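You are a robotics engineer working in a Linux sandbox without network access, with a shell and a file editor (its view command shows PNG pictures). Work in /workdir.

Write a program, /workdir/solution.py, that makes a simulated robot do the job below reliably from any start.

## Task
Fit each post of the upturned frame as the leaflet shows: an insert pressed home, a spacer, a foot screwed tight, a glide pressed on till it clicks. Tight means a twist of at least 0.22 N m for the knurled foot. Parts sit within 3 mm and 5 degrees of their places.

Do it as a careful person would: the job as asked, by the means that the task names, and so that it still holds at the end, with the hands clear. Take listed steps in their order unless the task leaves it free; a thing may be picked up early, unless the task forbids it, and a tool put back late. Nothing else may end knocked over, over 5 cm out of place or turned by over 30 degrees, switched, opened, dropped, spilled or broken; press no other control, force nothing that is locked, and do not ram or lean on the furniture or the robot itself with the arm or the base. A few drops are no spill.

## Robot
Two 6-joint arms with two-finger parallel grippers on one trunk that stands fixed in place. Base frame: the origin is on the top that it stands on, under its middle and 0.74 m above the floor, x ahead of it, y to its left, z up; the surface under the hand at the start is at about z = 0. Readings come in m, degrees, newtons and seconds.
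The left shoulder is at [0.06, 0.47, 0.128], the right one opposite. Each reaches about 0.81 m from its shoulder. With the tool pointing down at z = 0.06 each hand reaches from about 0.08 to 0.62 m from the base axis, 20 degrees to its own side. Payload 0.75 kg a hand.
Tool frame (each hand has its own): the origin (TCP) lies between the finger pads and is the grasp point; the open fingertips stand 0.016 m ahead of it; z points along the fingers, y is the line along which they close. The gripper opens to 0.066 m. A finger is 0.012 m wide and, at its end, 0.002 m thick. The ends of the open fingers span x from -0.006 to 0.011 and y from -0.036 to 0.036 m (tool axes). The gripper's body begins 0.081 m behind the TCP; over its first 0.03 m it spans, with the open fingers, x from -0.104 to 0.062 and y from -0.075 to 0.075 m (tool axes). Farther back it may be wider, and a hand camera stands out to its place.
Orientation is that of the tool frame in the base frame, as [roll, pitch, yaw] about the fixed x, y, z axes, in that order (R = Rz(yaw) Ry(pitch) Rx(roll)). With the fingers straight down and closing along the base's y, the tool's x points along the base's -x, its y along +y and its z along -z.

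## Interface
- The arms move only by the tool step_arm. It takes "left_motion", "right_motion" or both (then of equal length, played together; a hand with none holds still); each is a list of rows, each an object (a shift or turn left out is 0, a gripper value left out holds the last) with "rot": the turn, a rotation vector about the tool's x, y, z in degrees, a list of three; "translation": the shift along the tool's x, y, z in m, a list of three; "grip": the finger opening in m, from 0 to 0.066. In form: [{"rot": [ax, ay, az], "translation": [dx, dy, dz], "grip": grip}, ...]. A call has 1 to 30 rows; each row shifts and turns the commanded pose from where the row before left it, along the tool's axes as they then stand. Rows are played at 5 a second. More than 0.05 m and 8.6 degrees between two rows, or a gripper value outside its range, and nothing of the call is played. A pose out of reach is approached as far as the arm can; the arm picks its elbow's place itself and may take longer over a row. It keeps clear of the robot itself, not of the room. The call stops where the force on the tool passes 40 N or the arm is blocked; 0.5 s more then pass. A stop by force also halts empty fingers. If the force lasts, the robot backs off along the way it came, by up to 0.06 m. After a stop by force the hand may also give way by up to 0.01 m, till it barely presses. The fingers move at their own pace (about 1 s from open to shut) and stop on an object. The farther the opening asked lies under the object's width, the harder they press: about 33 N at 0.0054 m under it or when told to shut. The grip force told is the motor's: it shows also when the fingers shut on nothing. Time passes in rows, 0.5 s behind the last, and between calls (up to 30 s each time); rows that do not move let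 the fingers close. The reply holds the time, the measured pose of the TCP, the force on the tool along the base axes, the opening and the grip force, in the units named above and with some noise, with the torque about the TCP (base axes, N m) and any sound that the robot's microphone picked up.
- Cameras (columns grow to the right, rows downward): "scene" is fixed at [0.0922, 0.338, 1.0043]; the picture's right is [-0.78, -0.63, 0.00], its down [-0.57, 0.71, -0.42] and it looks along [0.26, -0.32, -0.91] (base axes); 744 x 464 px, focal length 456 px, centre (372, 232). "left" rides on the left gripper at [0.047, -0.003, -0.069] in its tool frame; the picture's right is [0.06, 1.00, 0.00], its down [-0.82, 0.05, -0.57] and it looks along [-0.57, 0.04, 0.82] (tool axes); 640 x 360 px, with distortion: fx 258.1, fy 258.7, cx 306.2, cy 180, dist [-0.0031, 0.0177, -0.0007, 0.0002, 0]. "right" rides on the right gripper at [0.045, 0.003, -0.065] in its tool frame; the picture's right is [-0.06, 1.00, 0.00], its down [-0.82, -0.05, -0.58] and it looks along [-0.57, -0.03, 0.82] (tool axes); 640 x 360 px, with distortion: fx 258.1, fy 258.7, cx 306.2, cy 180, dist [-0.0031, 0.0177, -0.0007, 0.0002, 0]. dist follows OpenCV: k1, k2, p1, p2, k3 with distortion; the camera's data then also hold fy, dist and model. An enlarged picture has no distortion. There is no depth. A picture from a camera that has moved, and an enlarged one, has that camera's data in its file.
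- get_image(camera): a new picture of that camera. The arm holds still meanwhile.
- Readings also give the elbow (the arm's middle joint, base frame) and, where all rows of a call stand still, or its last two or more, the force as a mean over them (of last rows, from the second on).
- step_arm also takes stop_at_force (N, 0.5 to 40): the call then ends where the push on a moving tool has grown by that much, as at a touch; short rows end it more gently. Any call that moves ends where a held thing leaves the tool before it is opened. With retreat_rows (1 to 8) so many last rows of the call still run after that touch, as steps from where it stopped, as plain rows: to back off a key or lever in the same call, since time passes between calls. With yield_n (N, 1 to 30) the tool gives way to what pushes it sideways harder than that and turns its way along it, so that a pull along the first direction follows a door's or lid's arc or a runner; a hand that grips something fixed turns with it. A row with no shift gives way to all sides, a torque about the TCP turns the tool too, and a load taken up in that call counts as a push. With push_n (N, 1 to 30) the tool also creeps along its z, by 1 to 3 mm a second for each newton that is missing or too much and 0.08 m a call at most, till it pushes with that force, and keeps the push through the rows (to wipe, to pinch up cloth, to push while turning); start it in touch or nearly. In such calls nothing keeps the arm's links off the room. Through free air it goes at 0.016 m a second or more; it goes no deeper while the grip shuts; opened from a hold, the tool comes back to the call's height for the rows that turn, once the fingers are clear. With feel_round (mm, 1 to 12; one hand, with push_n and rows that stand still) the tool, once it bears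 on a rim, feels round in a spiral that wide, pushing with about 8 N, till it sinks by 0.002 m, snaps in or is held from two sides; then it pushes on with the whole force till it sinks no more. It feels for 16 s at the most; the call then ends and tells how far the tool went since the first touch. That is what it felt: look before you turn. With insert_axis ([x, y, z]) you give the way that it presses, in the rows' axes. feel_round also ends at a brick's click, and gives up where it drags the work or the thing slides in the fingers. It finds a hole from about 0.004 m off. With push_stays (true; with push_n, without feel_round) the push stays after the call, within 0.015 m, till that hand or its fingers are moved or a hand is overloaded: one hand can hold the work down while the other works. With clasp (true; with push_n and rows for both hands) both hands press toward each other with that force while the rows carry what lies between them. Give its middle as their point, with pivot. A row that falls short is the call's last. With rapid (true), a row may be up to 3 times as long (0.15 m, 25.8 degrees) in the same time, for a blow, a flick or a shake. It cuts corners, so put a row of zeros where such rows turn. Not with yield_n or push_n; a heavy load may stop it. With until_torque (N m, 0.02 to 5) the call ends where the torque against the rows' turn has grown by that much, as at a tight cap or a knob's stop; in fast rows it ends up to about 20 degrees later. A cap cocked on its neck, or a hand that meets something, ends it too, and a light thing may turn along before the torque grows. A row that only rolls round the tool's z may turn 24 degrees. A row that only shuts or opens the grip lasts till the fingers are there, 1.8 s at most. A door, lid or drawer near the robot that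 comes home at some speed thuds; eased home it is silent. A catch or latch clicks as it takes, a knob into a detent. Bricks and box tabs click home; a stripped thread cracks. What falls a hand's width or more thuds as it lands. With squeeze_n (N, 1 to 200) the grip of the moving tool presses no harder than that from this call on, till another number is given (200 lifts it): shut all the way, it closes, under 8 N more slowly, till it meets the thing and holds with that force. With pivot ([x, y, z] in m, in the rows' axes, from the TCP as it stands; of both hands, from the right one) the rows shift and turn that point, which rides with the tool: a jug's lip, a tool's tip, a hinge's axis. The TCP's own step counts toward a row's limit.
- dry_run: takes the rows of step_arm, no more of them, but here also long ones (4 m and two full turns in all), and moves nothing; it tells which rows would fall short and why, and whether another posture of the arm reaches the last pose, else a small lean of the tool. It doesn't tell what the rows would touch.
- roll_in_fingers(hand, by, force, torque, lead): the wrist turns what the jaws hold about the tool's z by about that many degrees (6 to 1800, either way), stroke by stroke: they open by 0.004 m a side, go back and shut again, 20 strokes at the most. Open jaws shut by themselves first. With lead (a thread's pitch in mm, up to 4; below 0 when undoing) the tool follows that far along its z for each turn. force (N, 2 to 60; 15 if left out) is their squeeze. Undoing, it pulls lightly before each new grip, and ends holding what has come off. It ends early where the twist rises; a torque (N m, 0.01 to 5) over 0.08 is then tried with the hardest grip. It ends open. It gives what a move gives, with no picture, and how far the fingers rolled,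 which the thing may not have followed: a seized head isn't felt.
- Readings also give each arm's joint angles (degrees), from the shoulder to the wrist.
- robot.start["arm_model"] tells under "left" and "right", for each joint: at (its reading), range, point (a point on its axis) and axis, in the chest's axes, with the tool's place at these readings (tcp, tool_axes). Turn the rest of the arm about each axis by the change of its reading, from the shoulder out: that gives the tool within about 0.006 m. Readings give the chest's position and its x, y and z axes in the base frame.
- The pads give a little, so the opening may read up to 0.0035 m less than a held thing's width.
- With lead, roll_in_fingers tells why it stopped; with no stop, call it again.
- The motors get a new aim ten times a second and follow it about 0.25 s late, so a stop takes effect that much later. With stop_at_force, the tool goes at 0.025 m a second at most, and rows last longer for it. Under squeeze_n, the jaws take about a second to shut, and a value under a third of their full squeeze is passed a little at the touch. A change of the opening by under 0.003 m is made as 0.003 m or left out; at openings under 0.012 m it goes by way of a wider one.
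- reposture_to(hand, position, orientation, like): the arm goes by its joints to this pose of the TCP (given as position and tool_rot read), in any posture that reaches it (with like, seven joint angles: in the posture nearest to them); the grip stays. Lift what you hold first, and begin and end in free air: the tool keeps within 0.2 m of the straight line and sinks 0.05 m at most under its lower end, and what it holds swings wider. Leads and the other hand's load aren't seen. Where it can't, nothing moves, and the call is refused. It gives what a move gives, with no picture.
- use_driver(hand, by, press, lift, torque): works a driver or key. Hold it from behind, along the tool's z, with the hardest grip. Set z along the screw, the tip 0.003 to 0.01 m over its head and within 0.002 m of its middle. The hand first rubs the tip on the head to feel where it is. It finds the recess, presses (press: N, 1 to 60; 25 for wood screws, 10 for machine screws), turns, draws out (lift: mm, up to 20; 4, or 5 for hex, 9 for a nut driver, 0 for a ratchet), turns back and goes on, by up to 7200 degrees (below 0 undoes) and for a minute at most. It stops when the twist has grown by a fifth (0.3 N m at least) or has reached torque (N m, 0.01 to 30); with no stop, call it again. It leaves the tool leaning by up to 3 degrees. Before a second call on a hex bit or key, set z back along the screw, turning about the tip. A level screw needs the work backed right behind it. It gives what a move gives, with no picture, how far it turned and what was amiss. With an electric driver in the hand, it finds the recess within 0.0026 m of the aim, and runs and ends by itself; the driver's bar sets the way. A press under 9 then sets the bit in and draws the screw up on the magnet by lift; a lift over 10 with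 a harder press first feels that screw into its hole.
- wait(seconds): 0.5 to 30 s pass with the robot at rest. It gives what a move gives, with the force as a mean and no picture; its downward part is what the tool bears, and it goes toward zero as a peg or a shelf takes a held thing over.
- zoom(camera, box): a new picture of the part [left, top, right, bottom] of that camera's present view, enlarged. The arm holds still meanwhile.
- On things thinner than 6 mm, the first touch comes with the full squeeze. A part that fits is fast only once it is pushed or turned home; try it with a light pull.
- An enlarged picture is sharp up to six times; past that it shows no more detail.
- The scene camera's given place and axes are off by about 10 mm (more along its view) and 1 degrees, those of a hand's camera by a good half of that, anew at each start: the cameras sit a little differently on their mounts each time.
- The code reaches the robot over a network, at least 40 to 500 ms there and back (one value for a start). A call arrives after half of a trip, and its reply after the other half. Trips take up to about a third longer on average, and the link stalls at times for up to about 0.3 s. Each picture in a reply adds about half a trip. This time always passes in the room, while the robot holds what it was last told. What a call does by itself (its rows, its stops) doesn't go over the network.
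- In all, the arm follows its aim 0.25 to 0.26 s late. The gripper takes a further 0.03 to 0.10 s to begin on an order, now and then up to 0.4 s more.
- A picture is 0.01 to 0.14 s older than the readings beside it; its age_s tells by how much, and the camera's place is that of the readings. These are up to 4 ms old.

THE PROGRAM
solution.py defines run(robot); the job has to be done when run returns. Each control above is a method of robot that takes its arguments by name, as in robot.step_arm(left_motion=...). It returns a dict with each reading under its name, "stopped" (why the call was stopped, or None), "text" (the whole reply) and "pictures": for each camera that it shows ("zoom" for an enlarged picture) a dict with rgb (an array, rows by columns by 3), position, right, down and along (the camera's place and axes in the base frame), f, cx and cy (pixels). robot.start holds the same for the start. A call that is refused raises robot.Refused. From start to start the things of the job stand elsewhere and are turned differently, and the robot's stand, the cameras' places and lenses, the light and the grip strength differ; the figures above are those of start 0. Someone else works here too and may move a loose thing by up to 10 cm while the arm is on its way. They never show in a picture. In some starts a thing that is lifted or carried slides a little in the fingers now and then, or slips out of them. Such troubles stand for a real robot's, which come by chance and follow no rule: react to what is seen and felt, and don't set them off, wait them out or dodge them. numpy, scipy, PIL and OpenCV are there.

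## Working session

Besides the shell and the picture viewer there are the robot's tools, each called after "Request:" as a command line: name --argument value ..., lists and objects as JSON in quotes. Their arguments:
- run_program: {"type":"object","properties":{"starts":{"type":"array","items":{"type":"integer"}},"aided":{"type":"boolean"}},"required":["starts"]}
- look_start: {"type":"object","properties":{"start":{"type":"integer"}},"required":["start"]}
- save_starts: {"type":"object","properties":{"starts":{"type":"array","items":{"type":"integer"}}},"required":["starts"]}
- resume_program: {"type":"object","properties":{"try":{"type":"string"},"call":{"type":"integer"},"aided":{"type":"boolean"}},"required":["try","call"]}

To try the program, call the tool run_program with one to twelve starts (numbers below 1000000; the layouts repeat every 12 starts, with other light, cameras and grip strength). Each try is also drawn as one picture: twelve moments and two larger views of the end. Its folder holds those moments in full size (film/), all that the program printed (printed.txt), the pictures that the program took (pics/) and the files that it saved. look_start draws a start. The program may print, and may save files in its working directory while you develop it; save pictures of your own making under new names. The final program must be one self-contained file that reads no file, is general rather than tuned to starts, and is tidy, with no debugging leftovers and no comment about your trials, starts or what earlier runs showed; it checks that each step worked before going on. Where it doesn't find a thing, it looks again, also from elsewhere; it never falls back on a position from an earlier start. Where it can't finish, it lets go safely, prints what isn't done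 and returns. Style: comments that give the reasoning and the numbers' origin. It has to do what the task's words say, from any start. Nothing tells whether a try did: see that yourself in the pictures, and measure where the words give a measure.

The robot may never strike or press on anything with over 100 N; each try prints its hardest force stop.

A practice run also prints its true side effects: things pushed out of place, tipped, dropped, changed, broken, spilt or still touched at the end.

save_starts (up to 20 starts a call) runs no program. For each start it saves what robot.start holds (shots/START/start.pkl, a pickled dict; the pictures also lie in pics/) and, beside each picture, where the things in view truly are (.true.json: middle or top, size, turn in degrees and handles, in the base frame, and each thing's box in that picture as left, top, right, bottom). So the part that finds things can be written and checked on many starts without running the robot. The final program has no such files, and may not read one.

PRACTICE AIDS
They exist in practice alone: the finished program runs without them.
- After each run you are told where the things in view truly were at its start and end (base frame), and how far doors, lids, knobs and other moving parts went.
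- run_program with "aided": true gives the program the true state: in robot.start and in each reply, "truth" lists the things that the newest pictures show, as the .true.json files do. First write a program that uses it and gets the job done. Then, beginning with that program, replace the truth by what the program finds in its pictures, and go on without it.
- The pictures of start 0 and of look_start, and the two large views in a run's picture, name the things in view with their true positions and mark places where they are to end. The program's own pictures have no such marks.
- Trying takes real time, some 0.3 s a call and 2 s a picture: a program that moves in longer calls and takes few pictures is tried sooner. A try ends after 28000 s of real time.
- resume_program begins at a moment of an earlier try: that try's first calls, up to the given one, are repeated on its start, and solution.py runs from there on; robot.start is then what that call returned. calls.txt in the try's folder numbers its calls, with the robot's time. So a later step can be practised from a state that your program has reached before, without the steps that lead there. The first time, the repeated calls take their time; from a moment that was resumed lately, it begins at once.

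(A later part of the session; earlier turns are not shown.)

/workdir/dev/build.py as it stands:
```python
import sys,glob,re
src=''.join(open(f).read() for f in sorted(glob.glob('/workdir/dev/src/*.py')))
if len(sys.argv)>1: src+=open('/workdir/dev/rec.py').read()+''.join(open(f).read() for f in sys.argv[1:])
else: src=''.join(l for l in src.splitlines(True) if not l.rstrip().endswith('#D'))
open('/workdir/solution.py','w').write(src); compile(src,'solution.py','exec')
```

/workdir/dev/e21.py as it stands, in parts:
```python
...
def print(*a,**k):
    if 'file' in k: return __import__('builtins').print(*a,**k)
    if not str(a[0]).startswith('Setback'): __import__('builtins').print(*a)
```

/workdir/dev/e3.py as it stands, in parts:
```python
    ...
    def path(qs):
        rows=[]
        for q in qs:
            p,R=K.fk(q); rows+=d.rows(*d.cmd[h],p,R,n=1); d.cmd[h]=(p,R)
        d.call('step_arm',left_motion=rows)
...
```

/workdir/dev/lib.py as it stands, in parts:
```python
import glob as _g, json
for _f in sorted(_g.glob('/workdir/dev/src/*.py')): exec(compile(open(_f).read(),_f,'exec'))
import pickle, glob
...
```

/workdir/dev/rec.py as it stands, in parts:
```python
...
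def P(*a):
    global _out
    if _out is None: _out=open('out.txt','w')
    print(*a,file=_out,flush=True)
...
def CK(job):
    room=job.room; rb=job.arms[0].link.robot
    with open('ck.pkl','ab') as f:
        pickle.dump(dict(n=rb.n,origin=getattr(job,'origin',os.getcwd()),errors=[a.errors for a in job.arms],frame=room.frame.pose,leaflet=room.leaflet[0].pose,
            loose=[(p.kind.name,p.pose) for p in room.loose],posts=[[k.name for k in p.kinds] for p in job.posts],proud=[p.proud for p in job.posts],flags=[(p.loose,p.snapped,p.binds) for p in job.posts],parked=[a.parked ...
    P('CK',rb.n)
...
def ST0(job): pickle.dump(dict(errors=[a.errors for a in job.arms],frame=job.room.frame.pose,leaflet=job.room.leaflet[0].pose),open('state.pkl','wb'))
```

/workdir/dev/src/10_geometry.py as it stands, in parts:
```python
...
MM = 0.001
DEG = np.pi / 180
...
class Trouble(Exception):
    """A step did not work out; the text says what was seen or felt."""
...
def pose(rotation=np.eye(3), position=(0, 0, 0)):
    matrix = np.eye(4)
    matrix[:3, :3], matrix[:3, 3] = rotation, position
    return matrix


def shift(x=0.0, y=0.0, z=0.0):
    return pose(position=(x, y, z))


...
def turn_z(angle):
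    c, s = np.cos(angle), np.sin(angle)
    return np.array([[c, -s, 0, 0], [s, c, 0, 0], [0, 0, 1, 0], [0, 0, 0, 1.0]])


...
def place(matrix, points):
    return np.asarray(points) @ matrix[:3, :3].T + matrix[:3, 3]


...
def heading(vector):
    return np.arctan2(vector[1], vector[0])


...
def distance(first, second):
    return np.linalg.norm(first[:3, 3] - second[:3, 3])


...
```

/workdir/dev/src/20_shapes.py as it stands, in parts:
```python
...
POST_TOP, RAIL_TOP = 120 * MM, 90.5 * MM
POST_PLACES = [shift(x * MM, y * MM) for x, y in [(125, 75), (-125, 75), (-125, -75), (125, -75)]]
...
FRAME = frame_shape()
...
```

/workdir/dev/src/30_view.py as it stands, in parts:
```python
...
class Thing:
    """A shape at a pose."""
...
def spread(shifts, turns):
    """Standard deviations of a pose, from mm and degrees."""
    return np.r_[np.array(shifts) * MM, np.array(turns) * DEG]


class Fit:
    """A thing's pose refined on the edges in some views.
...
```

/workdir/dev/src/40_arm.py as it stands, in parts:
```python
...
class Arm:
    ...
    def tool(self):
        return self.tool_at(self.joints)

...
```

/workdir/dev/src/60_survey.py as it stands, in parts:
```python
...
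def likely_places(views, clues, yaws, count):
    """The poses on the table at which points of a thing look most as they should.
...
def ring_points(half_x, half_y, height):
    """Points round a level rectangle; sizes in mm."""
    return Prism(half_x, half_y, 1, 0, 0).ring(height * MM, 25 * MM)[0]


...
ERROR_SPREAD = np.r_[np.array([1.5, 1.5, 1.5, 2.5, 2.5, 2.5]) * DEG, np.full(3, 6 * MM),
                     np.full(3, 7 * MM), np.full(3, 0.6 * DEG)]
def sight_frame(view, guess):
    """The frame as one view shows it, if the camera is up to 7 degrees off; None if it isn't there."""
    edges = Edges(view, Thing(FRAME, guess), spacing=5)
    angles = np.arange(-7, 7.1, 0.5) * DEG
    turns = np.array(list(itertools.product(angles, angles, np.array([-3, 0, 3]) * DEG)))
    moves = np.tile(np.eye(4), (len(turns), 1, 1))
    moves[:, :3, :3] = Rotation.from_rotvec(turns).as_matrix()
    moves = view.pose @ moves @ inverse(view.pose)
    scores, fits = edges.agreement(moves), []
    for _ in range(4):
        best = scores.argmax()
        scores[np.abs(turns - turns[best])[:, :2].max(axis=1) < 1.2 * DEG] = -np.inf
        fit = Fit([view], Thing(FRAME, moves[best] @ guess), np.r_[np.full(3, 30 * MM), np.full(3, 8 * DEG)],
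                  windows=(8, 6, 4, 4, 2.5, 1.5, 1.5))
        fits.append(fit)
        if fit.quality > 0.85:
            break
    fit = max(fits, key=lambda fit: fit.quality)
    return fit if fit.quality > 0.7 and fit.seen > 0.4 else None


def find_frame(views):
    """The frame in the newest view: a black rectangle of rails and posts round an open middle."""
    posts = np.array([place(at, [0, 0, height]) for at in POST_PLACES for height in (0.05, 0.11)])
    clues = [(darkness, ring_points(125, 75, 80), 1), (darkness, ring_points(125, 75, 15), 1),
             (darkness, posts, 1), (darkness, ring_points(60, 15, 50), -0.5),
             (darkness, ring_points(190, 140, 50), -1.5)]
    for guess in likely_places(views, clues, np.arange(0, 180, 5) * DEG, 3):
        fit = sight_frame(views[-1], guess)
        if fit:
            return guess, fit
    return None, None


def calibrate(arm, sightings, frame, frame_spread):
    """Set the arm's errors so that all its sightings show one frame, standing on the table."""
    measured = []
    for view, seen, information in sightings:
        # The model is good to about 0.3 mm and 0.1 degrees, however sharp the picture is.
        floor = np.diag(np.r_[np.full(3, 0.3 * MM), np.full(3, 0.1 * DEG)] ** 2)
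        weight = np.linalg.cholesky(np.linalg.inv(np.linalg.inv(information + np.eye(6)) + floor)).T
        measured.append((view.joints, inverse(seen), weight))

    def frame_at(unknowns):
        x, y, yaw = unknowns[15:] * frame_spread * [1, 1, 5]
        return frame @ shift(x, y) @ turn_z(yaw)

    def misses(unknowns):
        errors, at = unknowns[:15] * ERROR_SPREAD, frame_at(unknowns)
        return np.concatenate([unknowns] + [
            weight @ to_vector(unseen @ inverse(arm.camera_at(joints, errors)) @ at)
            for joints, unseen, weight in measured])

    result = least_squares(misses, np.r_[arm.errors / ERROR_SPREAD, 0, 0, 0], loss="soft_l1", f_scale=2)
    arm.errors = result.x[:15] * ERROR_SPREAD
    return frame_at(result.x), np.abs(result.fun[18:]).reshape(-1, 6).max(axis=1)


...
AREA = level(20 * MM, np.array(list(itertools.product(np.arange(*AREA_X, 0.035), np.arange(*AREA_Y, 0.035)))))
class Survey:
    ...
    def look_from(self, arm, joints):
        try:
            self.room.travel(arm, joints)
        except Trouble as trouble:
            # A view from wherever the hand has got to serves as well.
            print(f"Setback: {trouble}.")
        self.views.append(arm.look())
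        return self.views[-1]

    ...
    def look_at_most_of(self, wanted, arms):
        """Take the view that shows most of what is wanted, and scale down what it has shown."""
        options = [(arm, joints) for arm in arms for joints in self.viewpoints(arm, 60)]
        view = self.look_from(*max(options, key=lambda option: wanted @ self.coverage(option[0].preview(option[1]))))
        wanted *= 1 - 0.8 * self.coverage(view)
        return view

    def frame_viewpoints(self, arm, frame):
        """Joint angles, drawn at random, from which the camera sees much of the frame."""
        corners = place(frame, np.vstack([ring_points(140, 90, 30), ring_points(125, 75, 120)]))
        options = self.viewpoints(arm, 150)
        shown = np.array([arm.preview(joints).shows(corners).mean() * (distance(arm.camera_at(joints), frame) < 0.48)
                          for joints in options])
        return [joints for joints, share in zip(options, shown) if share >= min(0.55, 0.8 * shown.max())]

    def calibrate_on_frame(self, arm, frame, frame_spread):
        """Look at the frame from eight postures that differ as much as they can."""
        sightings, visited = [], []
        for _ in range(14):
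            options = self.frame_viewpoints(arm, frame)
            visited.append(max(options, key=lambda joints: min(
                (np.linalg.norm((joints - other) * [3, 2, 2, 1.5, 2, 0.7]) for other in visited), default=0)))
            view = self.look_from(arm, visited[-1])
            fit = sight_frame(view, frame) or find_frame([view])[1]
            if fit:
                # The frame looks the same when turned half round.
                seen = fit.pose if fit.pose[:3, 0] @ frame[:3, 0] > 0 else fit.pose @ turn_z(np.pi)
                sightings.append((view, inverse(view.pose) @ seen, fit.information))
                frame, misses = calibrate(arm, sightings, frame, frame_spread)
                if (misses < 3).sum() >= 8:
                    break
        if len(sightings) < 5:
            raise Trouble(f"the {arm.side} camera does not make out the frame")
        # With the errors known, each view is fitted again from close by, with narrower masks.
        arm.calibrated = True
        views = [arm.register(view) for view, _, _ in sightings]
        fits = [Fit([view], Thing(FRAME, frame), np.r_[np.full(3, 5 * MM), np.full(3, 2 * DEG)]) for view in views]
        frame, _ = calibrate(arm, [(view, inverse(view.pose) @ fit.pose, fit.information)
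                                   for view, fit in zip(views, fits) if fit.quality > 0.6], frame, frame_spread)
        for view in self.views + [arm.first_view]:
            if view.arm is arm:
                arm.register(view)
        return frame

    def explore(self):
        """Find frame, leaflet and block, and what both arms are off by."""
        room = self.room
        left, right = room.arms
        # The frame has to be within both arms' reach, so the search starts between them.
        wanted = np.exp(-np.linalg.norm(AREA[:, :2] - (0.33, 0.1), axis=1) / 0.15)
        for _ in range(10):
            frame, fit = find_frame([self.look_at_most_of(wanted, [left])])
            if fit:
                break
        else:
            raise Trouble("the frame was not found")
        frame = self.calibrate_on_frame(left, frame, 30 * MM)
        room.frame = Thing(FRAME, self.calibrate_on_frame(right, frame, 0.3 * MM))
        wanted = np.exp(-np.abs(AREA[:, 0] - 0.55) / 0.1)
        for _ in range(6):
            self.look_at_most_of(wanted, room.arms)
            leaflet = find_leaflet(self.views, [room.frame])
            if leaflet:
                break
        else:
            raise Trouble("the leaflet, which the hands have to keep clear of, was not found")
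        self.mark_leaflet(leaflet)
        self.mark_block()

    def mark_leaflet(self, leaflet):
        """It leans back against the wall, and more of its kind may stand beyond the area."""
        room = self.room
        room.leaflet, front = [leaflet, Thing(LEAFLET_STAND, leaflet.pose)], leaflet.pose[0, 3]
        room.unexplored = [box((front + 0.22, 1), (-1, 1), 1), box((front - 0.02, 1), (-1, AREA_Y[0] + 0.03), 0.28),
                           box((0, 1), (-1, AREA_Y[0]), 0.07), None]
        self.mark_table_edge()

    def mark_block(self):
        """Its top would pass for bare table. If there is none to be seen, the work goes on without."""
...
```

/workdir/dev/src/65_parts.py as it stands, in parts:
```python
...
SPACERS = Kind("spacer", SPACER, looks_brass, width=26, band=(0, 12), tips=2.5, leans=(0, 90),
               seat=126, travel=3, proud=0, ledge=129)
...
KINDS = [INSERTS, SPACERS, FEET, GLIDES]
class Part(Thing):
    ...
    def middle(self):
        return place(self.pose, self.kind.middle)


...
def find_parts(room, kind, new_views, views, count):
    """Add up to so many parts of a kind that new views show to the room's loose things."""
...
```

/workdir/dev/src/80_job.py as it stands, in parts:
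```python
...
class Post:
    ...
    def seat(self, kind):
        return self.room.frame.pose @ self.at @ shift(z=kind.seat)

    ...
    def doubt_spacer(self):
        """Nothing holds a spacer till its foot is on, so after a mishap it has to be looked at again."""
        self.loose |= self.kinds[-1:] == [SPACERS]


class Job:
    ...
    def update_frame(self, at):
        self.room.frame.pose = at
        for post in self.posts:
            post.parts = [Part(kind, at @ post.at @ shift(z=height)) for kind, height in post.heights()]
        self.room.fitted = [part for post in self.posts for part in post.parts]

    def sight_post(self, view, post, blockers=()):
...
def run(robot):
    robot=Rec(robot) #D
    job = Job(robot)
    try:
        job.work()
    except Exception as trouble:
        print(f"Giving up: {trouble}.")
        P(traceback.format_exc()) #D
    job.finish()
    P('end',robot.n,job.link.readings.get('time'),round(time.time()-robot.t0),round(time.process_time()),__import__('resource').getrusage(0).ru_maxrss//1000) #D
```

```bash
cd /workdir/dev; cp -r src src_bak6; cat > /tmp/w/p10.py <<'E'
import sys; sys.path.insert(0,'/workdir/dev'); from ed import *
f='60_survey'
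sub(f,'np.array([-3, 0, 3]) * DEG)))','np.arange(-9, 10, 3) * DEG)))')
cut(f,'def find_frame(views):','def calibrate(arm','''def likely_frames(views):
    """Poses at which the views show a black rectangle of rails and posts round an open middle."""
    posts = np.array([place(at, [0, 0, height]) for at in POST_PLACES for height in (0.05, 0.11)])
    clues = [(darkness, ring_points(125, 75, 80), 1), (darkness, ring_points(125, 75, 15), 1),
             (darkness, posts, 1), (darkness, ring_points(60, 15, 50), -0.5),
             (darkness, ring_points(190, 140, 50), -1.5)]
    return likely_places(views, clues, np.arange(0, 180, 5) * DEG, 3)


def find_frame(view):
    """The frame wherever a view shows it; None if it is not made out."""
    return next(filter(None, (sight_frame(view, guess) for guess in likely_frames([view]))), None)


def on_table(at):
    """A pose set upright on the table."""
    return shift(*at[:2, 3]) @ turn_z(heading(at[:, 0]))


''')
sub(f,'''        """Joint angles, drawn at random, from which the camera sees much of the frame."""''','''        """Joint angles, drawn at random, from which the camera sees much of the frame; the best first."""''')
sub(f,'''        return [joints for joints, share in zip(options, shown) if share >= min(0.55, 0.8 * shown.max())]
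''','''        return [options[index] for index in np.argsort(-shown) if shown[index] >= min(0.55, 0.8 * shown.max())]

    def locate_frame(self, arm):
        """Roughly where the frame stands."""
        # It has to be within both arms' reach, so the search starts between them.
        wanted = np.exp(-np.linalg.norm(AREA[:, :2] - (0.33, 0.1), axis=1) / 0.15)
        for _ in range(10):
            fit = find_frame(self.look_at_most_of(wanted, [arm]))
            if fit is None:
                # Most views show too little of it to be sure, but enough to aim the next one.
                fit = find_frame(self.look_from(arm, self.frame_viewpoints(arm, likely_frames(self.views)[0])[0]))
            if fit:
                return on_table(fit.pose)
        raise Trouble("the frame was not found")
''')
sub(f,'''            fit = sight_frame(view, frame) or find_frame([view])[1]
            if fit:
                # The frame looks''','''            fit = sight_frame(view, frame) or find_frame(view)
            if fit:
                # The frame looks''')
cut(f,'        # The frame has to be within both arms','        room.frame = Thing(FRAME, self.calibrate_on_frame(right','''        frame = self.locate_frame(left)
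        P('stage frame',len(self.views)) #D
        frame = self.calibrate_on_frame(left, frame, 30 * MM)
        P('stage left',len(self.views)) #D
''')
sub(f,'''        wanted = np.exp(-np.abs(AREA[:, 0] - 0.55) / 0.1)
        for _ in range(6):''','''        P('stage right',len(self.views)) #D
        wanted = np.exp(-np.abs(AREA[:, 0] - 0.55) / 0.1)
        for _ in range(12):''')
sub(f,'''        self.mark_leaflet(leaflet)
        self.mark_block()
''','''        P('stage leaflet',len(self.views),round(leaflet.quality,2),leaflet.pose[:2,3],round(heading(leaflet.pose[:,0])/DEG,1)) #D
        self.mark_leaflet(leaflet)
        self.mark_block()
        P('stage block',len(self.views),[round(b.quality,2) for b in room.blocks]) #D
''')
sub(f,'''                fit = sight_frame(view, frame) or find_frame([view])[1]
                if fit:
                    level_frame = Thing(FRAME, shift(*fit.pose[:2, 3]) @ turn_z(heading(fit.pose[:, 0])))
                    fit = Fit([view], level_frame, spread((10, 10, 1), (0.3, 0.3, 3)), windows=(12, 8, 4, 2.5, 1.5))
''','''                fit = sight_frame(view, frame) or find_frame(view)
                if fit:
                    fit = Fit([view], Thing(FRAME, on_table(fit.pose)), spread((10, 10, 1), (0.3, 0.3, 3)),
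                              windows=(12, 8, 4, 2.5, 1.5))
''')
f='80_job'
sub(f,'''                for post in self.posts:
                    if np.linalg.norm((arm.tool - post.seat(SPACERS))[:2, 3]) < 0.1 and arm.tool[2, 3] > POST_TOP:
                        post.doubt_spacer()
''','''                for post in self.posts:
                    if post.parts and distance(arm.tool, post.seat(SPACERS)) < 0.2 and arm.tool[2, 3] > POST_TOP:
                        post.doubt_spacer()
''') if 0 else None
sub(f,'''                for post in self.posts:
                    if np.linalg.norm((arm.tool - post.seat(SPACERS))[:2, 3]) < 0.1 and arm.tool[2, 3] > POST_TOP:
                        post.doubt_spacer()
''','''                for post in filter(lambda post: post.kinds, self.posts):
                    if np.linalg.norm((arm.tool - post.seat(SPACERS))[:2, 3]) < 0.1 and arm.tool[2, 3] > POST_TOP:
                        post.doubt_spacer()
''')
sub(f,'''            except Trouble as trouble:
                print(f"While clearing''','''            except Exception as trouble:
                print(f"While clearing''')
E
python /tmp/w/p10.py; grep -n "find_frame" src/*.py; grep -n "class Trouble" -A8 src/*.py | head -30; grep -n "except" src/*.py
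```

```text
src/60_survey.py:136:def find_frame(view):
src/60_survey.py:281:            fit = find_frame(self.look_at_most_of(wanted, [arm]))
src/60_survey.py:284:                fit = find_frame(self.look_from(arm, self.frame_viewpoints(arm, likely_frames(self.views)[0])[0]))
src/60_survey.py:297:            fit = sight_frame(view, frame) or find_frame(view)
src/60_survey.py:375:    def find_frame_again(self):
src/60_survey.py:383:                fit = sight_frame(view, frame) or find_frame(view)
src/80_job.py:463:            self.update_frame(self.survey.find_frame_again())
src/10_geometry.py:31:class Trouble(Exception):
src/10_geometry.py-32-    """A step did not work out; the text says what was seen or felt."""
src/10_geometry.py-33-
src/10_geometry.py-34-
src/10_geometry.py-35-class NotFound(Trouble):
src/10_geometry.py-36-    """A search of the whole table has not turned a part up."""
src/10_geometry.py-37-
src/10_geometry.py-38-
src/10_geometry.py-39-# ---------------------------------------------------------------------------
src/40_arm.py:26:        except self.robot.Refused as refusal:
src/60_survey.py:250:        except Trouble as trouble:
src/80_job.py:219:            except Trouble:
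src/80_job.py:242:        # One view cannot tell higher from nearer, except for a part that is centred on its post.
src/80_job.py:251:        # its post, except for its brass bush.
src/80_job.py:488:            except Trouble as trouble:
src/80_job.py:511:            except Exception as trouble:
src/80_job.py:524:    except Exception as trouble:
```

```bash
cd /workdir; cat dev/src/40_arm*
```

```text
# ---------------------------------------------------------------------------
# Arms
# ---------------------------------------------------------------------------

OPEN = 0.066
# How far each joint trails its aim for friction; measured on long moves in free air.
FRICTION = np.array([0.22, 0.36, 0.4, 0.08, 0.07, 0.3]) * DEG
# The joints' springs in N m per radian; from aim and force readings while pressing on a post.
STIFFNESS = np.array([43, 265, 227, 10, 37, 10])
FINGERTIP = np.array([4, 0, 16]) * MM     # the middle between the fingers' ends, in the tool frame
# A finger as its hand's camera sees it; y counts outward from the pad.
FINGER_OUTLINE = np.array([[9, 0, 16], [-1, 0, 16], [19.5, 24, -35], [-29, 10, -45],
                           [19.5, 90, -35], [-29, 90, -45]]) * MM


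class Link:
    """The robot, its newest readings, and the sounds heard since `heard` was last emptied."""

    def __init__(self, robot):
        self.robot, self.readings, self.heard = robot, robot.start, ""

    def call(self, name, **arguments):
        try:
            reply = getattr(self.robot, name)(**arguments)
        except self.robot.Refused as refusal:
            raise Trouble(f"{name} was refused: {refusal}") from None
        if "left_position" in reply:
            self.readings = reply
        self.heard += str(reply.get("heard", ""))
        if reply.get("heard") or reply.get("stopped"): P('    !',self.robot.n,reply.get("heard"),reply.get("stopped")) #D
        return reply

    def has_snapped(self):
        return "snap" in self.heard or "click" in self.heard


class Arm:
    """One arm: its geometry, what its readings are off by, and how to move it.

    Joint vectors hold: turn of the base, lean of the upper arm, bend of the elbow, roll of the
    forearm, bend of the wrist, roll of the tool. They are always as the motors read them; poses
    are always the true ones unless named "read".
    """

    def __init__(self, link, side):
        self.link, self.side = link, side
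        start = link.robot.start
        model = start["arm_model"][side]
        points = np.array(model["point"])
        self.shoulder = points[1] + start["chest position"]
        self.lengths = np.linalg.norm(np.diff([*points[[1, 3, 5]], model["tcp"]], axis=0), axis=1)
        # Six joint offsets, the shift of the arm's base, and shift and turn of the camera.
        self.errors, self.calibrated = np.zeros(15), False
        self.aim = self.solve(self.read_pose(), np.zeros(6))
        ranges = np.array(model["range"])[[0, 1, 3, 4, 5, 6]] * DEG
        pitching = np.array([0, 1, 1, 0, 1, 0])
        zero = (self.aim - np.array(model["at"])[[0, 1, 3, 4, 5, 6]] * DEG) * pitching
        self.limits = ranges + zero[:, None]
        # Leaning back any farther, the upper arm meets the base.
        self.limits[1, 0] = -75 * DEG
        self.mount = inverse(self.read_pose()) @ camera_pose(start["pictures"][side])
        # The joints are sent to `goal` by aiming at `aim`; `sense` is the way that each last moved.
        self.goal, self.sense, self.bias = self.aim, np.zeros(6), np.zeros(6)
        self.sure = self.parked = False
        self.pressing, self.load = 0.0, None
        self.first_view = self.view(start["pictures"][side])

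    def links(self, joints):
        """Elbow, wrist and tool pose for joint angles."""
        base, upper, bend, roll, wrist_bend, tool_roll = joints
        elbow = shift(*self.shoulder) @ turn_z(base) @ turn_y(upper) @ shift(z=self.lengths[0])
        wrist = elbow @ turn_y(bend) @ shift(z=self.lengths[1])
        tool = wrist @ turn_z(roll) @ turn_y(wrist_bend) @ turn_z(tool_roll) @ shift(z=self.lengths[2])
        return elbow[:3, 3], wrist[:3, 3], tool

    def solve(self, tool, near):
        """Joint angles for a tool pose (elbow up); beyond the arm's length the elbow is straight."""
        upper, fore, hand = self.lengths
        wrist = tool[:3, 3] - hand * tool[:3, 2] - self.shoulder
        span = np.linalg.norm(wrist)
        cosine = np.clip((span ** 2 - upper ** 2 - fore ** 2) / (2 * upper * fore), -1, 1)
        base, bend = heading(wrist), np.arccos(cosine)
        rise = np.arccos(wrist[2] / span) - np.arctan2(fore * np.sin(bend), upper + fore * cosine)
        rest = (turn_z(base) @ turn_y(rise + bend)).T @ pose(tool[:3, :3])
        joints = np.array([base, rise, bend, np.arctan2(rest[1, 2], rest[0, 2]), lean(rest),
                           np.arctan2(rest[2, 1], -rest[2, 0])])
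        return near + wrap(joints - near)

    def tool_at(self, joints, errors=None):
        errors = self.errors if errors is None else errors
        return shift(*errors[6:9]) @ self.links(joints + errors[:6])[2]

    def camera_at(self, joints, errors=None):
        errors = self.errors if errors is None else errors
        return self.tool_at(joints, errors) @ self.mount @ from_vector(errors[9:])

    def solve_true(self, tool, near=np.zeros(6)):
        return self.solve(shift(*-self.errors[6:9]) @ tool, near) - self.errors[:6]

    def joints_for(self, tool, spare=6 * DEG):
        """Joint angles that put the tool there with some range to spare, or None."""
        joints = self.solve_true(tool)
        within = np.all((joints > self.limits[:, 0] + spare) & (joints < self.limits[:, 1] - spare))
        # A nearly straight elbow or wrist swings about for small moves of the tool.
        # So does the base if the wrist is nearly above it.
        steady = min(joints[2], joints[4]) > 2.5 * spare and self.outreach(joints) > 35 * MM
        return joints if within and steady else None

    def outreach(self, joints):
        """How far the wrist stands out from the axis of the arm's base."""
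        return np.sin(np.cumsum(joints[..., 1:3], axis=-1)) @ self.lengths[:2]

    def reading(self, name):
        return self.link.readings[f"{self.side}_{name}"]

    def read_pose(self):
        attitude = Rotation.from_euler("xyz", self.reading("tool_rot"), degrees=True)
        return pose(attitude.as_matrix(), self.reading("position"))

    @property
    def joints(self):
        return self.solve(self.read_pose(), self.aim)

    @property
    def tool(self):
        return self.tool_at(self.joints)

    @property
    def opening(self):
        return self.reading("grip_width")

    def lead(self, joints):
        """How far the aim has to lie from joint angles for the joints to come to rest there."""
        elbow, wrist, tool = self.links(joints)
        forearm, hand = wrist - elbow, tool[:3, 2]
        across = turn_z(joints[0])[:3, 1]
        axes = [across, across, unit(forearm), unit(np.cross(forearm, hand))]
        # Weights pull on the shoulder, elbow, forearm and wrist; these levers give degrees of sag.
        weights = [2.3 * (elbow - self.shoulder) + 1.7 * forearm + 0.25 * hand,
                   1.8 * forearm + 0.25 * hand, 0.6 * hand, 0.6 * hand]
        sag = (np.cross(weights, UP) * axes).sum(axis=1) * DEG
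        # What the fingertips press on bends the joints the other way. Aiming lower instead would
        # push sideways as well, by up to half as much.
        levers = place(tool, FINGERTIP) - np.array([self.shoulder, elbow, wrist, wrist])
        give = (np.cross(levers, UP) * axes).sum(axis=1) * self.pressing / STIFFNESS[1:5]
        return np.r_[0, sag - give, 0] + FRICTION * self.sense + self.bias

    def rows_through(self, path, pace=1.0):
        """Rows that take the joints along a path, of at most 30 mm and 6 degrees times the pace."""
        rows, last = [], self.links(self.aim)[2]
        for goal in path:
            fine = [self.links(joints)[2] for joints in np.linspace(self.goal, goal, 5)]
            steps = np.array([to_vector(inverse(a) @ b) for a, b in zip(fine, fine[1:])])
            length = 4 * max(np.linalg.norm(steps[:, :3], axis=1).max() / (30 * MM),
                             np.linalg.norm(steps[:, 3:], axis=1).max() / (6 * DEG))
            self.sense = np.where(np.abs(goal - self.goal) > 0.06 * DEG, np.sign(goal - self.goal), self.sense)
            for joints in np.linspace(self.goal, goal, int(length / pace) + 2)[1:]:
                self.aim = joints + self.lead(joints)
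                following = self.links(self.aim)[2]
                step = to_vector(inverse(last) @ following)
                rows.append({"translation": step[:3].tolist(), "rot": (step[3:] / DEG).tolist()})
                last = following
            self.goal = goal
        return rows

    def play(self, rows, **options):
        for first in range(0, len(rows), 30):
            reply = self.link.call("step_arm", **{f"{self.side}_motion": rows[first:first + 30]},
                                   **options)
            fell_short = "out of reach" in reply["text"]
            if reply["stopped"] or fell_short or "push_n" in options:
                self.lose_aim()
            self.check_load()
            if fell_short:
                raise Trouble(f"the {self.side} hand was sent where it cannot go")
            if reply["stopped"]:
                break
        return reply

    def check_load(self):
        if self.load and not self.load.is_held():
            raise Trouble(f"the {self.load.kind.name} has slipped out of the fingers")

    def lose_aim(self):
        """After a stop or a felt move, the robot aims at about where the tool has got to."""
        self.goal, self.sure, self.pressing = self.joints, False, 0.0
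        self.aim = self.goal + self.lead(self.goal)

    def reset_aim(self):
        """Set the aim anew, in free air. Rows only shift it, and it drifts by 1 mm in 15 calls."""
        self.goal, self.sense, self.bias = self.joints, np.zeros(6), np.zeros(6)
        aim = self.goal + self.lead(self.goal)
        tool = self.links(aim)[2]
        # Where the robot refuses, the old aim has to do.
        with contextlib.suppress(Trouble):
            self.link.call("reposture_to", hand=self.side, position=tool[:3, 3].tolist(),
                           orientation=Rotation.from_matrix(tool[:3, :3]).as_euler("xyz", degrees=True).tolist(),
                           like=list(self.reading("joint angles")))
            self.aim, self.sure = aim, True
        self.check_load()

    def follow(self, path, pace=1.0, **options):
        return self.play(self.rows_through(path, pace), **options)

    def line(self, *tools):
        """Joint vectors along straight lines from the present goal through tool poses."""
        path, joints = [], self.goal
        for start, end in zip((self.tool_at(joints), *tools), tools):
            for share in np.linspace(0, 1, int(distance(start, end) / (25 * MM)) + 2)[1:]:
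                joints = self.solve_true(between(start, end, share), joints)
                path.append(joints)
        return path

    def go(self, *tools, pace=0.4, **options):
        return self.follow(self.line(*tools), pace, **options)

    def miss(self, tool):
        """Where the fingertips are from where they should be."""
        return place(self.tool, FINGERTIP) - place(tool, FINGERTIP)

    def come_down_to(self, tool, tolerance, tries=4, back=UP, depth_counts=0.7):
        """Come slowly to a pose from 8 mm back, again with the aim put right, until it is met.

        A joint that is only nudged sticks and jumps, so each one gets a run-up that is longer than
        its friction. The end of such a move repeats to about 1 mm.
        """
        goal = self.solve_true(tool, self.goal)
        run_up = self.solve_true(shift(*8 * MM * back) @ tool, goal) - goal
        rise = np.array([place(self.tool_at(goal + step), FINGERTIP) - place(tool, FINGERTIP)
                         for step in np.eye(6) * DEG]) @ back
        least = 1.5 * FRICTION + 0.1 * DEG
        run_up = np.where(np.abs(run_up) > least, run_up, np.where(rise < -0.2 * MM, -least, least))
        for attempt in range(tries):
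            if attempt:
                self.bias = self.bias + max(1 - 0.2 * attempt, 0.5) * (goal - self.joints)
            rows = self.rows_through([goal + run_up], 0.3) + [{}]
            self.sense = -np.sign(run_up)
            rows += self.rows_through(np.linspace(goal + run_up, goal, 13)[1:])
            stopped = self.play(rows, stop_at_force=25)["stopped"]
            miss = self.miss(tool)
            short = miss @ back
            if not attempt: first=short #D
            # In free air the hand ends up to 13 mm off at full reach, but feels next to nothing.
            if stopped or short > (6 if self.reading("ft_force") @ back > 8 else 20) * MM:
                raise Trouble(f"the {self.side} hand met something {short / MM:.0f} mm too early")
            if np.linalg.norm(miss - (1 - depth_counts) * short * back) < tolerance * (1 + attempt / 4):
                break
        P('   cdt',attempt+1,(miss*1e3).round(1),round(first*1e3,1)) #D

    def sink_to(self, tool):
        """Go straight down by steps to a pose's height; tells if nothing was in the way."""
        # In free air the tool falls up to 5 mm farther behind its aim, and feels up to 6 N.
        most_lag = max(self.miss(self.tool_at(self.goal))[2], 0) + 6 * MM
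        while self.miss(tool)[2] > 0.7 * MM:
            aimed = self.tool_at(self.goal)
            if self.miss(aimed)[2] > most_lag or self.reading("ft_force")[2] > 9:
                return False
            step = np.clip(self.miss(tool)[2], 1.5 * MM, 3.5 * MM)
            if self.go(shift(z=-step) @ aimed, pace=0.07, stop_at_force=25)["stopped"]:
                return False
        return True

    def is_allowed(self, path, opening):
        """Whether the robot's own check for self-collision lets the arm go along a path."""
        corners = [self.goal, *path]
        path = np.vstack([np.linspace(a, b, 28 // len(path) + 1)[1:] for a, b in zip(corners, corners[1:])])
        rows = [dict(row, grip=float(opening)) for row in copy.copy(self).rows_through(path, pace=100)]
        return "short" not in self.link.call("dry_run", **{f"{self.side}_motion": rows})["text"]

    def back_off(self):
        """Take a hand that is down among things straight up."""
        self.pressing = 0
        tool = self.tool_at(self.goal)
        if tool[2, 3] < 0.22:
            self.go(shift(z=40 * MM) @ tool, pace=0.3)

    def press(self, force):
        """Go over gently to pressing straight down with about that force."""
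        rows = []
        for self.pressing in np.linspace(self.pressing, force, int(abs(force - self.pressing) / 3) + 2)[1:]:
            rows += self.rows_through([self.goal])
        self.play(rows + [{}] * 3)

    def grip(self, opening, **options):
        return self.play([{"grip": float(opening)}], **options)

    def look(self):
        # The joints creep on for a moment after a move, and a picture is up to 0.14 s old.
        self.play([{}])
        return self.view(self.link.call("get_image", camera=self.side)["pictures"][self.side])

    def view(self, picture):
        view = View(picture)
        # The camera's given place and the tool's reading disagree by up to 1 mm. Moves are judged
        # by the reading, so views are placed by it as well.
        view.arm, view.opening, view.joints = self, self.opening, self.joints
        return self.register(view)

    def preview(self, joints):
        """A stand-in for the view from other joint angles, to tell what it would show."""
        view = copy.copy(self.first_view)
        view.pose = self.camera_at(joints)
        return view

    def register(self, view):
        """Give a view its camera's true pose, and blank out the fingers."""
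        view.pose, view.hidden = self.camera_at(view.joints), np.zeros_like(view.hidden)
        for side in (1, -1):
            corners = (FINGER_OUTLINE + [0, view.opening / 2, 0]) * [1, side, 1]
            pixels = view.project(place(self.tool_at(view.joints), corners))
            cv2.fillConvexPoly(view.hidden, cv2.convexHull(pixels.round().astype(np.int32)), 255)
        # The fingers are 0.09 m from the camera, so each mm that it is off moves them 3 pixels.
        margin = 6 if self.calibrated else 25
        view.hidden = cv2.dilate(view.hidden, cv2.getStructuringElement(cv2.MORPH_ELLIPSE, (2 * margin + 1,) * 2))
        return view
```

```bash
cd /workdir/dev; cat > /tmp/w/p11.py <<'E'
import sys; sys.path.insert(0,'/workdir/dev'); from ed import *
sub('80_job','''            except Trouble as trouble:
                print(f"Setback: {trouble}.")
                P('TROUBLE',self.link.robot.n,trouble) #D
''','''            except (Trouble, ValueError, IndexError) as trouble:
                # The last two are what becomes of a fit to a picture that has nothing of the thing in it.
                print(f"Setback: {trouble}.")
                P('TROUBLE',self.link.robot.n,trouble,'' if isinstance(trouble,Trouble) else traceback.format_exc()) #D
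''')
E
python /tmp/w/p11.py; cat > e22.py <<'E'
def _only_survey(self):
    self.survey.explore()
    for kind in KINDS:
        find_parts(self.room, kind, self.survey.views, self.survey.views, 4)
    P(self.link.robot.n,'survey',len(self.survey.views),''.join(p.kind.name[0] for p in self.room.loose)); CK(self); ST0(self)
    P('errors',*[(a.errors/ERROR_SPREAD).round(1) for a in self.arms])
    for post in self.posts: post.has=lambda kind: True
Job.work=_only_survey
E
python build.py e22.py
```

```text
(no output)
```

Request:
run_program --starts '[27,36,37,38,39,40]' --aided true

```text
start 27: the program ran to its end; ended at 408 s after 186 calls; force stops 0; side effects: none; picture: runs/027_start27/film.png
truly, at the start (base frame, m): upturned stool frame middle [0.232, 0.18, 0.06], turned 166.0 degrees; brass spacer middle [0.605, 0.41, 0.006], turned -21.0 degrees; brass spacer middle [0.451, 0.252, 0.006], turned 116.0 degrees; brass spacer middle [0.329, 0.422, 0.006], turned 106.0 degrees; push-in insert middle [0.47, 0.366, 0.015], turned 10.0 degrees; knurled foot middle [0.281, -0.027, 0.02], turned 1.0 degrees; rubber glide middle [0.426, 0.018, 0.006], turned 177.0 degrees; push-in insert middle [0.462, 0.16, 0.015], turned -166.0 degrees; knurled foot middle [0.437, -0.045, 0.02], turned -24.0 degrees; rubber glide middle [0.35, -0.023, 0.006], turned 17.0 degrees; push-in insert middle [0.219, 0.379, 0.015], turned 40.0 degrees; knurled foot middle [0.143, -0.061, 0.02], turned 45.0 degrees; rubber glide middle [0.471, 0.094, 0.006], turned -175.0 degrees; push-in insert middle [0.405, 0.433, 0.015], turned -93.0 degrees; knurled foot middle [0.455, -0.136, 0.02], turned 20.0 degrees; rubber glide middle [0.627, -0.174, 0.006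], turned 161.0 degrees
truly, at the end (base frame, m): upturned stool frame middle [0.232, 0.18, 0.06], turned 166.0 degrees; brass spacer middle [0.605, 0.41, 0.006], turned -21.0 degrees; brass spacer middle [0.451, 0.252, 0.006], turned 116.0 degrees; brass spacer middle [0.329, 0.422, 0.006], turned 106.0 degrees; push-in insert middle [0.47, 0.366, 0.015], turned 10.0 degrees; knurled foot middle [0.281, -0.027, 0.02], turned 1.0 degrees; rubber glide middle [0.426, 0.018, 0.006], turned 177.0 degrees; push-in insert middle [0.462, 0.16, 0.015], turned -166.0 degrees; knurled foot middle [0.437, -0.045, 0.02], turned -24.0 degrees; rubber glide middle [0.35, -0.023, 0.006], turned 17.0 degrees; push-in insert middle [0.219, 0.379, 0.015], turned 40.0 degrees; knurled foot middle [0.143, -0.061, 0.02], turned 45.0 degrees; rubber glide middle [0.471, 0.094, 0.006], turned -175.0 degrees; push-in insert middle [0.405, 0.433, 0.015], turned -93.0 degrees; knurled foot middle [0.455, -0.136, 0.02], turned 20.0 degrees; rubber glide middle [0.627, -0.174, 0.006], turned 161.0 degrees

start 36: the program ran to its end; ended at 195 s after 96 calls; force stops 0; side effects: none; picture: runs/027_start36/film.png
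truly, at the start (base frame, m): upturned stool frame middle [0.345, 0.129, 0.06], turned -89.0 degrees; brass spacer middle [0.313, 0.383, 0.006], turned -84.0 degrees; brass spacer middle [0.333, 0.332, 0.006], turned -24.0 degrees; brass spacer middle [0.476, 0.33, 0.006], turned -142.0 degrees; brass spacer middle [0.327, 0.431, 0.006], turned -166.0 degrees; push-in insert middle [0.049, 0.236, 0.015], turned 9.0 degrees; knurled foot middle [0.106, 0.105, 0.02], turned 139.0 degrees; push-in insert middle [0.442, 0.427, 0.015], turned 2.0 degrees; knurled foot middle [0.621, -0.189, 0.02], turned -35.0 degrees; rubber glide middle [0.449, -0.072, 0.006], turned -108.0 degrees; push-in insert middle [0.203, 0.317, 0.015], turned 123.0 degrees; knurled foot middle [0.314, -0.157, 0.024], turned -81.0 degrees; rubber glide middle [0.349, -0.062, 0.006], turned 85.0 degrees; push-in insert middle [0.199, 0.156, 0.015], turned -175.0 degrees; knurled foot middle [0.184, -0.023, 0.02], turned -134.0 degrees; rubber glide middle [0.541, -0.247, 0.006], turned -114.0 degrees
truly, at the end (base frame, m): upturned stool frame middle [0.345, 0.129, 0.06], turned -89.0 degrees; brass spacer middle [0.313, 0.383, 0.006], turned -84.0 degrees; brass spacer middle [0.333, 0.332, 0.006], turned -24.0 degrees; brass spacer middle [0.476, 0.33, 0.006], turned -142.0 degrees; brass spacer middle [0.327, 0.431, 0.006], turned -166.0 degrees; push-in insert middle [0.049, 0.236, 0.015], turned 9.0 degrees; knurled foot middle [0.106, 0.105, 0.02], turned 139.0 degrees; push-in insert middle [0.442, 0.427, 0.015], turned 2.0 degrees; knurled foot middle [0.621, -0.189, 0.02], turned -35.0 degrees; push-in insert middle [0.203, 0.317, 0.015], turned 123.0 degrees; push-in insert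 middle [0.199, 0.156, 0.015], turned -175.0 degrees; knurled foot middle [0.184, -0.023, 0.02], turned -134.0 degrees; rubber glide middle [0.541, -0.247, 0.006], turned -114.0 degrees; short tube middle [0.285, -0.43, 0.013], turned 0.0 degrees; short tube middle [0.445, -0.43, 0.013], turned 0.0 degrees; long tube middle [0.365, -0.36, 0.013], turned 0.0 degrees

start 37: the program ran to its end; ended at 345 s after 138 calls; force stops 0; side effects: none; picture: runs/027_start37/film.png
truly, at the start (base frame, m): upturned stool frame middle [0.231, 0.169, 0.06], turned 52.0 degrees; brass spacer middle [0.429, 0.297, 0.006], turned -26.0 degrees; brass spacer middle [0.483, 0.339, 0.006], turned 23.0 degrees; brass spacer middle [0.591, 0.392, 0.006], turned 144.0 degrees; brass spacer middle [0.457, 0.424, 0.006], turned -122.0 degrees; push-in insert middle [0.439, 0.141, 0.015], turned 13.0 degrees; knurled foot middle [0.289, -0.132, 0.024], turned -98.0 degrees; rubber glide middle [0.458, 0.078, 0.006], turned -163.0 degrees; push-in insert middle [0.336, 0.41, 0.015], turned -158.0 degrees; knurled foot middle [0.133, -0.141, 0.02], turned 54.0 degrees; rubber glide middle [0.523, -0.155, 0.006], turned 157.0 degrees; push-in insert middle [0.383, 0.499, 0.015], turned 175.0 degrees; knurled foot middle [0.202, -0.096, 0.02], turned -81.0 degrees; rubber glide middle [0.551, -0.299, 0.006], turned -35.0 degrees; push-in insert middle [0.241, 0.424, 0.015], turned -85.0 degrees; knurled foot middle [0.447, -0.044, 0.02], turned 23.0 degrees
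truly, at the end (base frame, m): upturned stool frame middle [0.231, 0.169, 0.06], turned 52.0 degrees; brass spacer middle [0.429, 0.297, 0.006], turned -26.0 degrees; brass spacer middle [0.483, 0.339, 0.006], turned 23.0 degrees; brass spacer middle [0.591, 0.392, 0.006], turned 144.0 degrees; brass spacer middle [0.457, 0.424, 0.006], turned -122.0 degrees; push-in insert middle [0.439, 0.141, 0.015], turned 13.0 degrees; knurled foot middle [0.289, -0.132, 0.024], turned -98.0 degrees; rubber glide middle [0.458, 0.078, 0.006], turned -163.0 degrees; push-in insert middle [0.336, 0.41, 0.015], turned -158.0 degrees; knurled foot middle [0.133, -0.141, 0.02], turned 54.0 degrees; rubber glide middle [0.523, -0.155, 0.006], turned 157.0 degrees; push-in insert middle [0.383, 0.499, 0.015], turned 175.0 degrees; knurled foot middle [0.202, -0.096, 0.02], turned -81.0 degrees; rubber glide middle [0.551, -0.299, 0.006], turned -35.0 degrees; push-in insert middle [0.241, 0.424, 0.015], turned -85.0 degrees; knurled foot middle [0.447, -0.044, 0.02], turned 23.0 degrees

start 38: the program ran to its end; ended at 198 s after 108 calls; force stops 0; side effects: none; picture: runs/027_start38/film.png
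truly, at the start (base frame, m): upturned stool frame middle [0.411, 0.098, 0.06], turned 87.0 degrees; brass spacer middle [0.427, 0.299, 0.006], turned 38.0 degrees; brass spacer middle [0.306, 0.437, 0.006], turned -21.0 degrees; brass spacer middle [0.305, 0.345, 0.006], turned 24.0 degrees; brass spacer middle [0.415, 0.367, 0.006], turned -177.0 degrees; push-in insert middle [0.484, 0.473, 0.015], turned 116.0 degrees; knurled foot middle [0.635, -0.161, 0.02], turned -69.0 degrees; rubber glide middle [0.4, -0.146, 0.006], turned -73.0 degrees; push-in insert middle [0.205, 0.299, 0.015], turned -156.0 degrees; knurled foot middle [0.17, 0.0, 0.02], turned 51.0 degrees; rubber glide middle [0.434, -0.219, 0.006], turned 14.0 degrees; push-in insert middle [0.241, 0.18, 0.015], turned 155.0 degrees; knurled foot middle [0.485, -0.139, 0.02], turned 36.0 degrees; push-in insert middle [0.365, 0.301, 0.015], turned -166.0 degrees; knurled foot middle [0.136, -0.162, 0.02], turned 72.0 degrees; rubber glide middle [0.553, -0.195, 0.006], turned -85.0 degrees
truly, at the end (base frame, m): upturned stool frame middle [0.411, 0.098, 0.06], turned 87.0 degrees; brass spacer middle [0.427, 0.299, 0.006], turned 38.0 degrees; brass spacer middle [0.306, 0.437, 0.006], turned -21.0 degrees; brass spacer middle [0.305, 0.345, 0.006], turned 24.0 degrees; brass spacer middle [0.415, 0.367, 0.006], turned -177.0 degrees; push-in insert middle [0.484, 0.473, 0.015], turned 116.0 degrees; knurled foot middle [0.635, -0.161, 0.02], turned -69.0 degrees; rubber glide middle [0.4, -0.146, 0.006], turned -73.0 degrees; push-in insert middle [0.205, 0.299, 0.015], turned -156.0 degrees; knurled foot middle [0.17, 0.0, 0.02], turned 51.0 degrees; rubber glide middle [0.434, -0.219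, 0.006], turned 14.0 degrees; push-in insert middle [0.241, 0.18, 0.015], turned 155.0 degrees; knurled foot middle [0.485, -0.139, 0.02], turned 36.0 degrees; push-in insert middle [0.365, 0.301, 0.015], turned -166.0 degrees; knurled foot middle [0.136, -0.162, 0.02], turned 72.0 degrees; rubber glide middle [0.553, -0.195, 0.006], turned -85.0 degrees

start 39: the program ran to its end; ended at 217 s after 114 calls; force stops 0; side effects: none; picture: runs/027_start39/film.png
truly, at the start (base frame, m): upturned stool frame middle [0.232, 0.18, 0.06], turned 166.0 degrees; brass spacer middle [0.605, 0.41, 0.006], turned -21.0 degrees; brass spacer middle [0.451, 0.252, 0.006], turned 116.0 degrees; brass spacer middle [0.329, 0.422, 0.006], turned 106.0 degrees; brass spacer middle [0.136, 0.358, 0.006], turned -126.0 degrees; push-in insert middle [0.47, 0.366, 0.015], turned 10.0 degrees; knurled foot middle [0.281, -0.027, 0.02], turned 1.0 degrees; rubber glide middle [0.426, 0.018, 0.006], turned 177.0 degrees; push-in insert middle [0.462, 0.16, 0.015], turned -166.0 degrees; knurled foot middle [0.437, -0.045, 0.02], turned -24.0 degrees; rubber glide middle [0.35, -0.023, 0.006], turned 17.0 degrees; push-in insert middle [0.219, 0.379, 0.015], turned 40.0 degrees; knurled foot middle [0.143, -0.061, 0.02], turned 45.0 degrees; rubber glide middle [0.471, 0.094, 0.006], turned -175.0 degrees; push-in insert middle [0.405, 0.433, 0.015], turned -93.0 degrees; knurled foot middle [0.455, -0.136, 0.02], turned 20.0 degrees
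truly, at the end (base frame, m): upturned stool frame middle [0.232, 0.18, 0.06], turned 166.0 degrees; brass spacer middle [0.605, 0.41, 0.006], turned -21.0 degrees; brass spacer middle [0.451, 0.252, 0.006], turned 116.0 degrees; brass spacer middle [0.329, 0.422, 0.006], turned 106.0 degrees; brass spacer middle [0.136, 0.358, 0.006], turned -126.0 degrees; push-in insert middle [0.47, 0.366, 0.015], turned 10.0 degrees; knurled foot middle [0.281, -0.027, 0.02], turned 1.0 degrees; rubber glide middle [0.426, 0.018, 0.006], turned 177.0 degrees; push-in insert middle [0.462, 0.16, 0.015], turned -166.0 degrees; knurled foot middle [0.437, -0.045, 0.02], turned -24.0 degrees; rubber glide middle [0.35, -0.023, 0.006], turned 17.0 degrees; push-in insert middle [0.219, 0.379, 0.015], turned 40.0 degrees; knurled foot middle [0.143, -0.061, 0.02], turned 45.0 degrees; rubber glide middle [0.471, 0.094, 0.006], turned -175.0 degrees; push-in insert middle [0.405, 0.433, 0.015], turned -93.0 degrees; knurled foot middle [0.455, -0.136, 0.02], turned 20.0 degrees

start 40: the program ran to its end; ended at 201 s after 96 calls; force stops 0; side effects: none; picture: runs/027_start40/film.png
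truly, at the start (base frame, m): upturned stool frame middle [0.312, 0.229, 0.06], turned -89.0 degrees; brass spacer middle [0.554, 0.518, 0.006], turned -83.0 degrees; brass spacer middle [0.435, 0.508, 0.006], turned 111.0 degrees; brass spacer middle [0.327, 0.439, 0.006], turned -56.0 degrees; brass spacer middle [0.234, 0.477, 0.006], turned 116.0 degrees; push-in insert middle [0.457, 0.56, 0.015], turned 176.0 degrees; knurled foot middle [0.466, 0.15, 0.02], turned 10.0 degrees; rubber glide middle [0.137, -0.076, 0.006], turned 177.0 degrees; push-in insert middle [0.476, 0.391, 0.015], turned 142.0 degrees; knurled foot middle [0.218, 0.026, 0.02], turned -7.0 degrees; rubber glide middle [0.539, -0.054, 0.006], turned -140.0 degrees; push-in insert middle [0.171, 0.323, 0.015], turned -35.0 degrees; knurled foot middle [0.138, 0.219, 0.02], turned 114.0 degrees; rubber glide middle [0.464, 0.286, 0.006], turned 43.0 degrees; push-in insert middle [0.243, 0.424, 0.015], turned -175.0 degrees; knurled foot middle [0.441, 0.027, 0.02], turned 150.0 degrees
truly, at the end (base frame, m): upturned stool frame middle [0.312, 0.229, 0.06], turned -89.0 degrees; brass spacer middle [0.554, 0.518, 0.006], turned -83.0 degrees; brass spacer middle [0.435, 0.508, 0.006], turned 111.0 degrees; brass spacer middle [0.327, 0.439, 0.006], turned -56.0 degrees; brass spacer middle [0.234, 0.477, 0.006], turned 116.0 degrees; push-in insert middle [0.457, 0.56, 0.015], turned 176.0 degrees; knurled foot middle [0.466, 0.15, 0.02], turned 10.0 degrees; rubber glide middle [0.137, -0.076, 0.006], turned 177.0 degrees; push-in insert middle [0.476, 0.391, 0.015], turned 142.0 degrees; knurled foot middle [0.218, 0.026, 0.02], turned -7.0 degrees; rubber glide middle [0.539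, -0.054, 0.006], turned -140.0 degrees; push-in insert middle [0.171, 0.323, 0.015], turned -35.0 degrees; knurled foot middle [0.138, 0.219, 0.02], turned 114.0 degrees; rubber glide middle [0.464, 0.286, 0.006], turned 43.0 degrees; push-in insert middle [0.243, 0.424, 0.015], turned -175.0 degrees; knurled foot middle [0.441, 0.027, 0.02], turned 150.0 degrees
```

```bash
cd /workdir; for d in runs/027_*; do echo $d; grep -E "stage|survey|errors|end |Trace|Error" $d/out.txt | tr '\n' ';' | cut -c1-700; echo; cat $d/printed.txt; done
```

```text
runs/027_start27
stage frame 2;stage left 13;stage right 27;stage leaflet 39 0.52 [0.5313 0.1361] -0.7;stage block 39 [np.float64(0.85)];180 survey 39 iiiissssffffgggg;errors [-0.   0.1  0.1 -0.2  0.2  0.4 -0.   0.   0.2  0.3 -0.9  0.4 -0.2  0.4  0.3] [ 0.3 -0.  -0.2 -1.1  0.5  0.2 -0.9  0.  -0.1  0.3  0.2  0.8 -0.7  0.5  0.4];end 186 407.8 424 130 353;

runs/027_start36
stage frame 1;stage left 10;stage right 20;stage leaflet 21 0.67 [0.5314 0.1046] -0.7;stage block 21 [np.float64(0.83)];90 survey 21 iiiissssffffgggg;errors [-0.   0.1  0.  -1.2 -0.2 -1.3 -0.   0.   0.2 -0.3 -0.   0.6  0.1 -0.3 -0.5] [-1.3 -0.1 -0.1  1.7 -0.3 -2.6 -2.3 -1.5  0.3 -0.3 -0.5 -1.2 -0.3 -0.3 -0.7];end 96 194.9 209 45 325;

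runs/027_start37
stage frame 2;stage left 13;stage right 27;stage leaflet 30 0.52 [0.5325 0.1019] -1.0;stage block 30 [np.float64(0.77)];132 survey 30 iiissssffffgggg;errors [ 0.  -0.4  0.3 -0.4 -0.1  0.2  0.   0.  -0.1  1.1  0.4 -0.2 -0.2 -0.9 -0.6] [ 0.1  0.3 -0.5 -0.7  0.3 -0.7 -1.4  0.1  0.5 -0.7  0.3 -1.  -0.1  0.5  0.2];end 138 344.9 322 73 347;

runs/027_start38
stage frame 1;stage left 10;stage right 22;stage leaflet 24 0.6 [0.5362 0.1128] 0.1;stage block 24 [np.float64(0.93)];102 survey 24 iiissssffffgggg;errors [-0.   0.2 -0.1 -0.1  0.2 -0.8 -0.  -0.   0.1  0.4 -0.5  0.1 -1.  -0.4 -0.6] [-0.6  0.  -0.1  0.9  0.1 -1.2 -0.7 -0.4  0.5 -0.9  1.1 -0.3 -0.4 -0.1 -0.3];end 108 197.6 230 58 338;

runs/027_start39
stage frame 2;stage left 10;stage right 24;stage leaflet 25 0.56 [0.5346 0.1359] -0.4;stage block 25 [np.float64(0.94)];108 survey 25 iiiissssffffgggg;errors [-0.   0.   0.2 -0.2  0.2  0.2 -0.  -0.   0.2 -0.7 -1.2 -0.3  1.4  0.3  0.4] [ 0.4 -0.3 -0.  -1.1  0.5  0.  -0.7 -0.2 -0.3  1.2  0.4  1.5  0.8 -0.1 -0.2];end 114 217.1 233 52 365;

runs/027_start40
stage frame 1;stage left 10;stage right 20;stage leaflet 21 0.63 [0.5208 0.2267] -1.7;stage block 21 [np.float64(0.97)];90 survey 21 iiiissssffffgggg;errors [-0.   0.1 -0.1 -0.7  0.8  0.8 -0.  -0.  -0.1 -0.6  0.5 -0.3  0.2  0.4  0.5] [-0.4 -0.  -0.   0.3 -0.2  2.3 -2.5 -0.5 -0.2 -0.4 -0.5 -0.8  0.3 -1.4 -0.3];end 96 200.6 208 42 382;
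```

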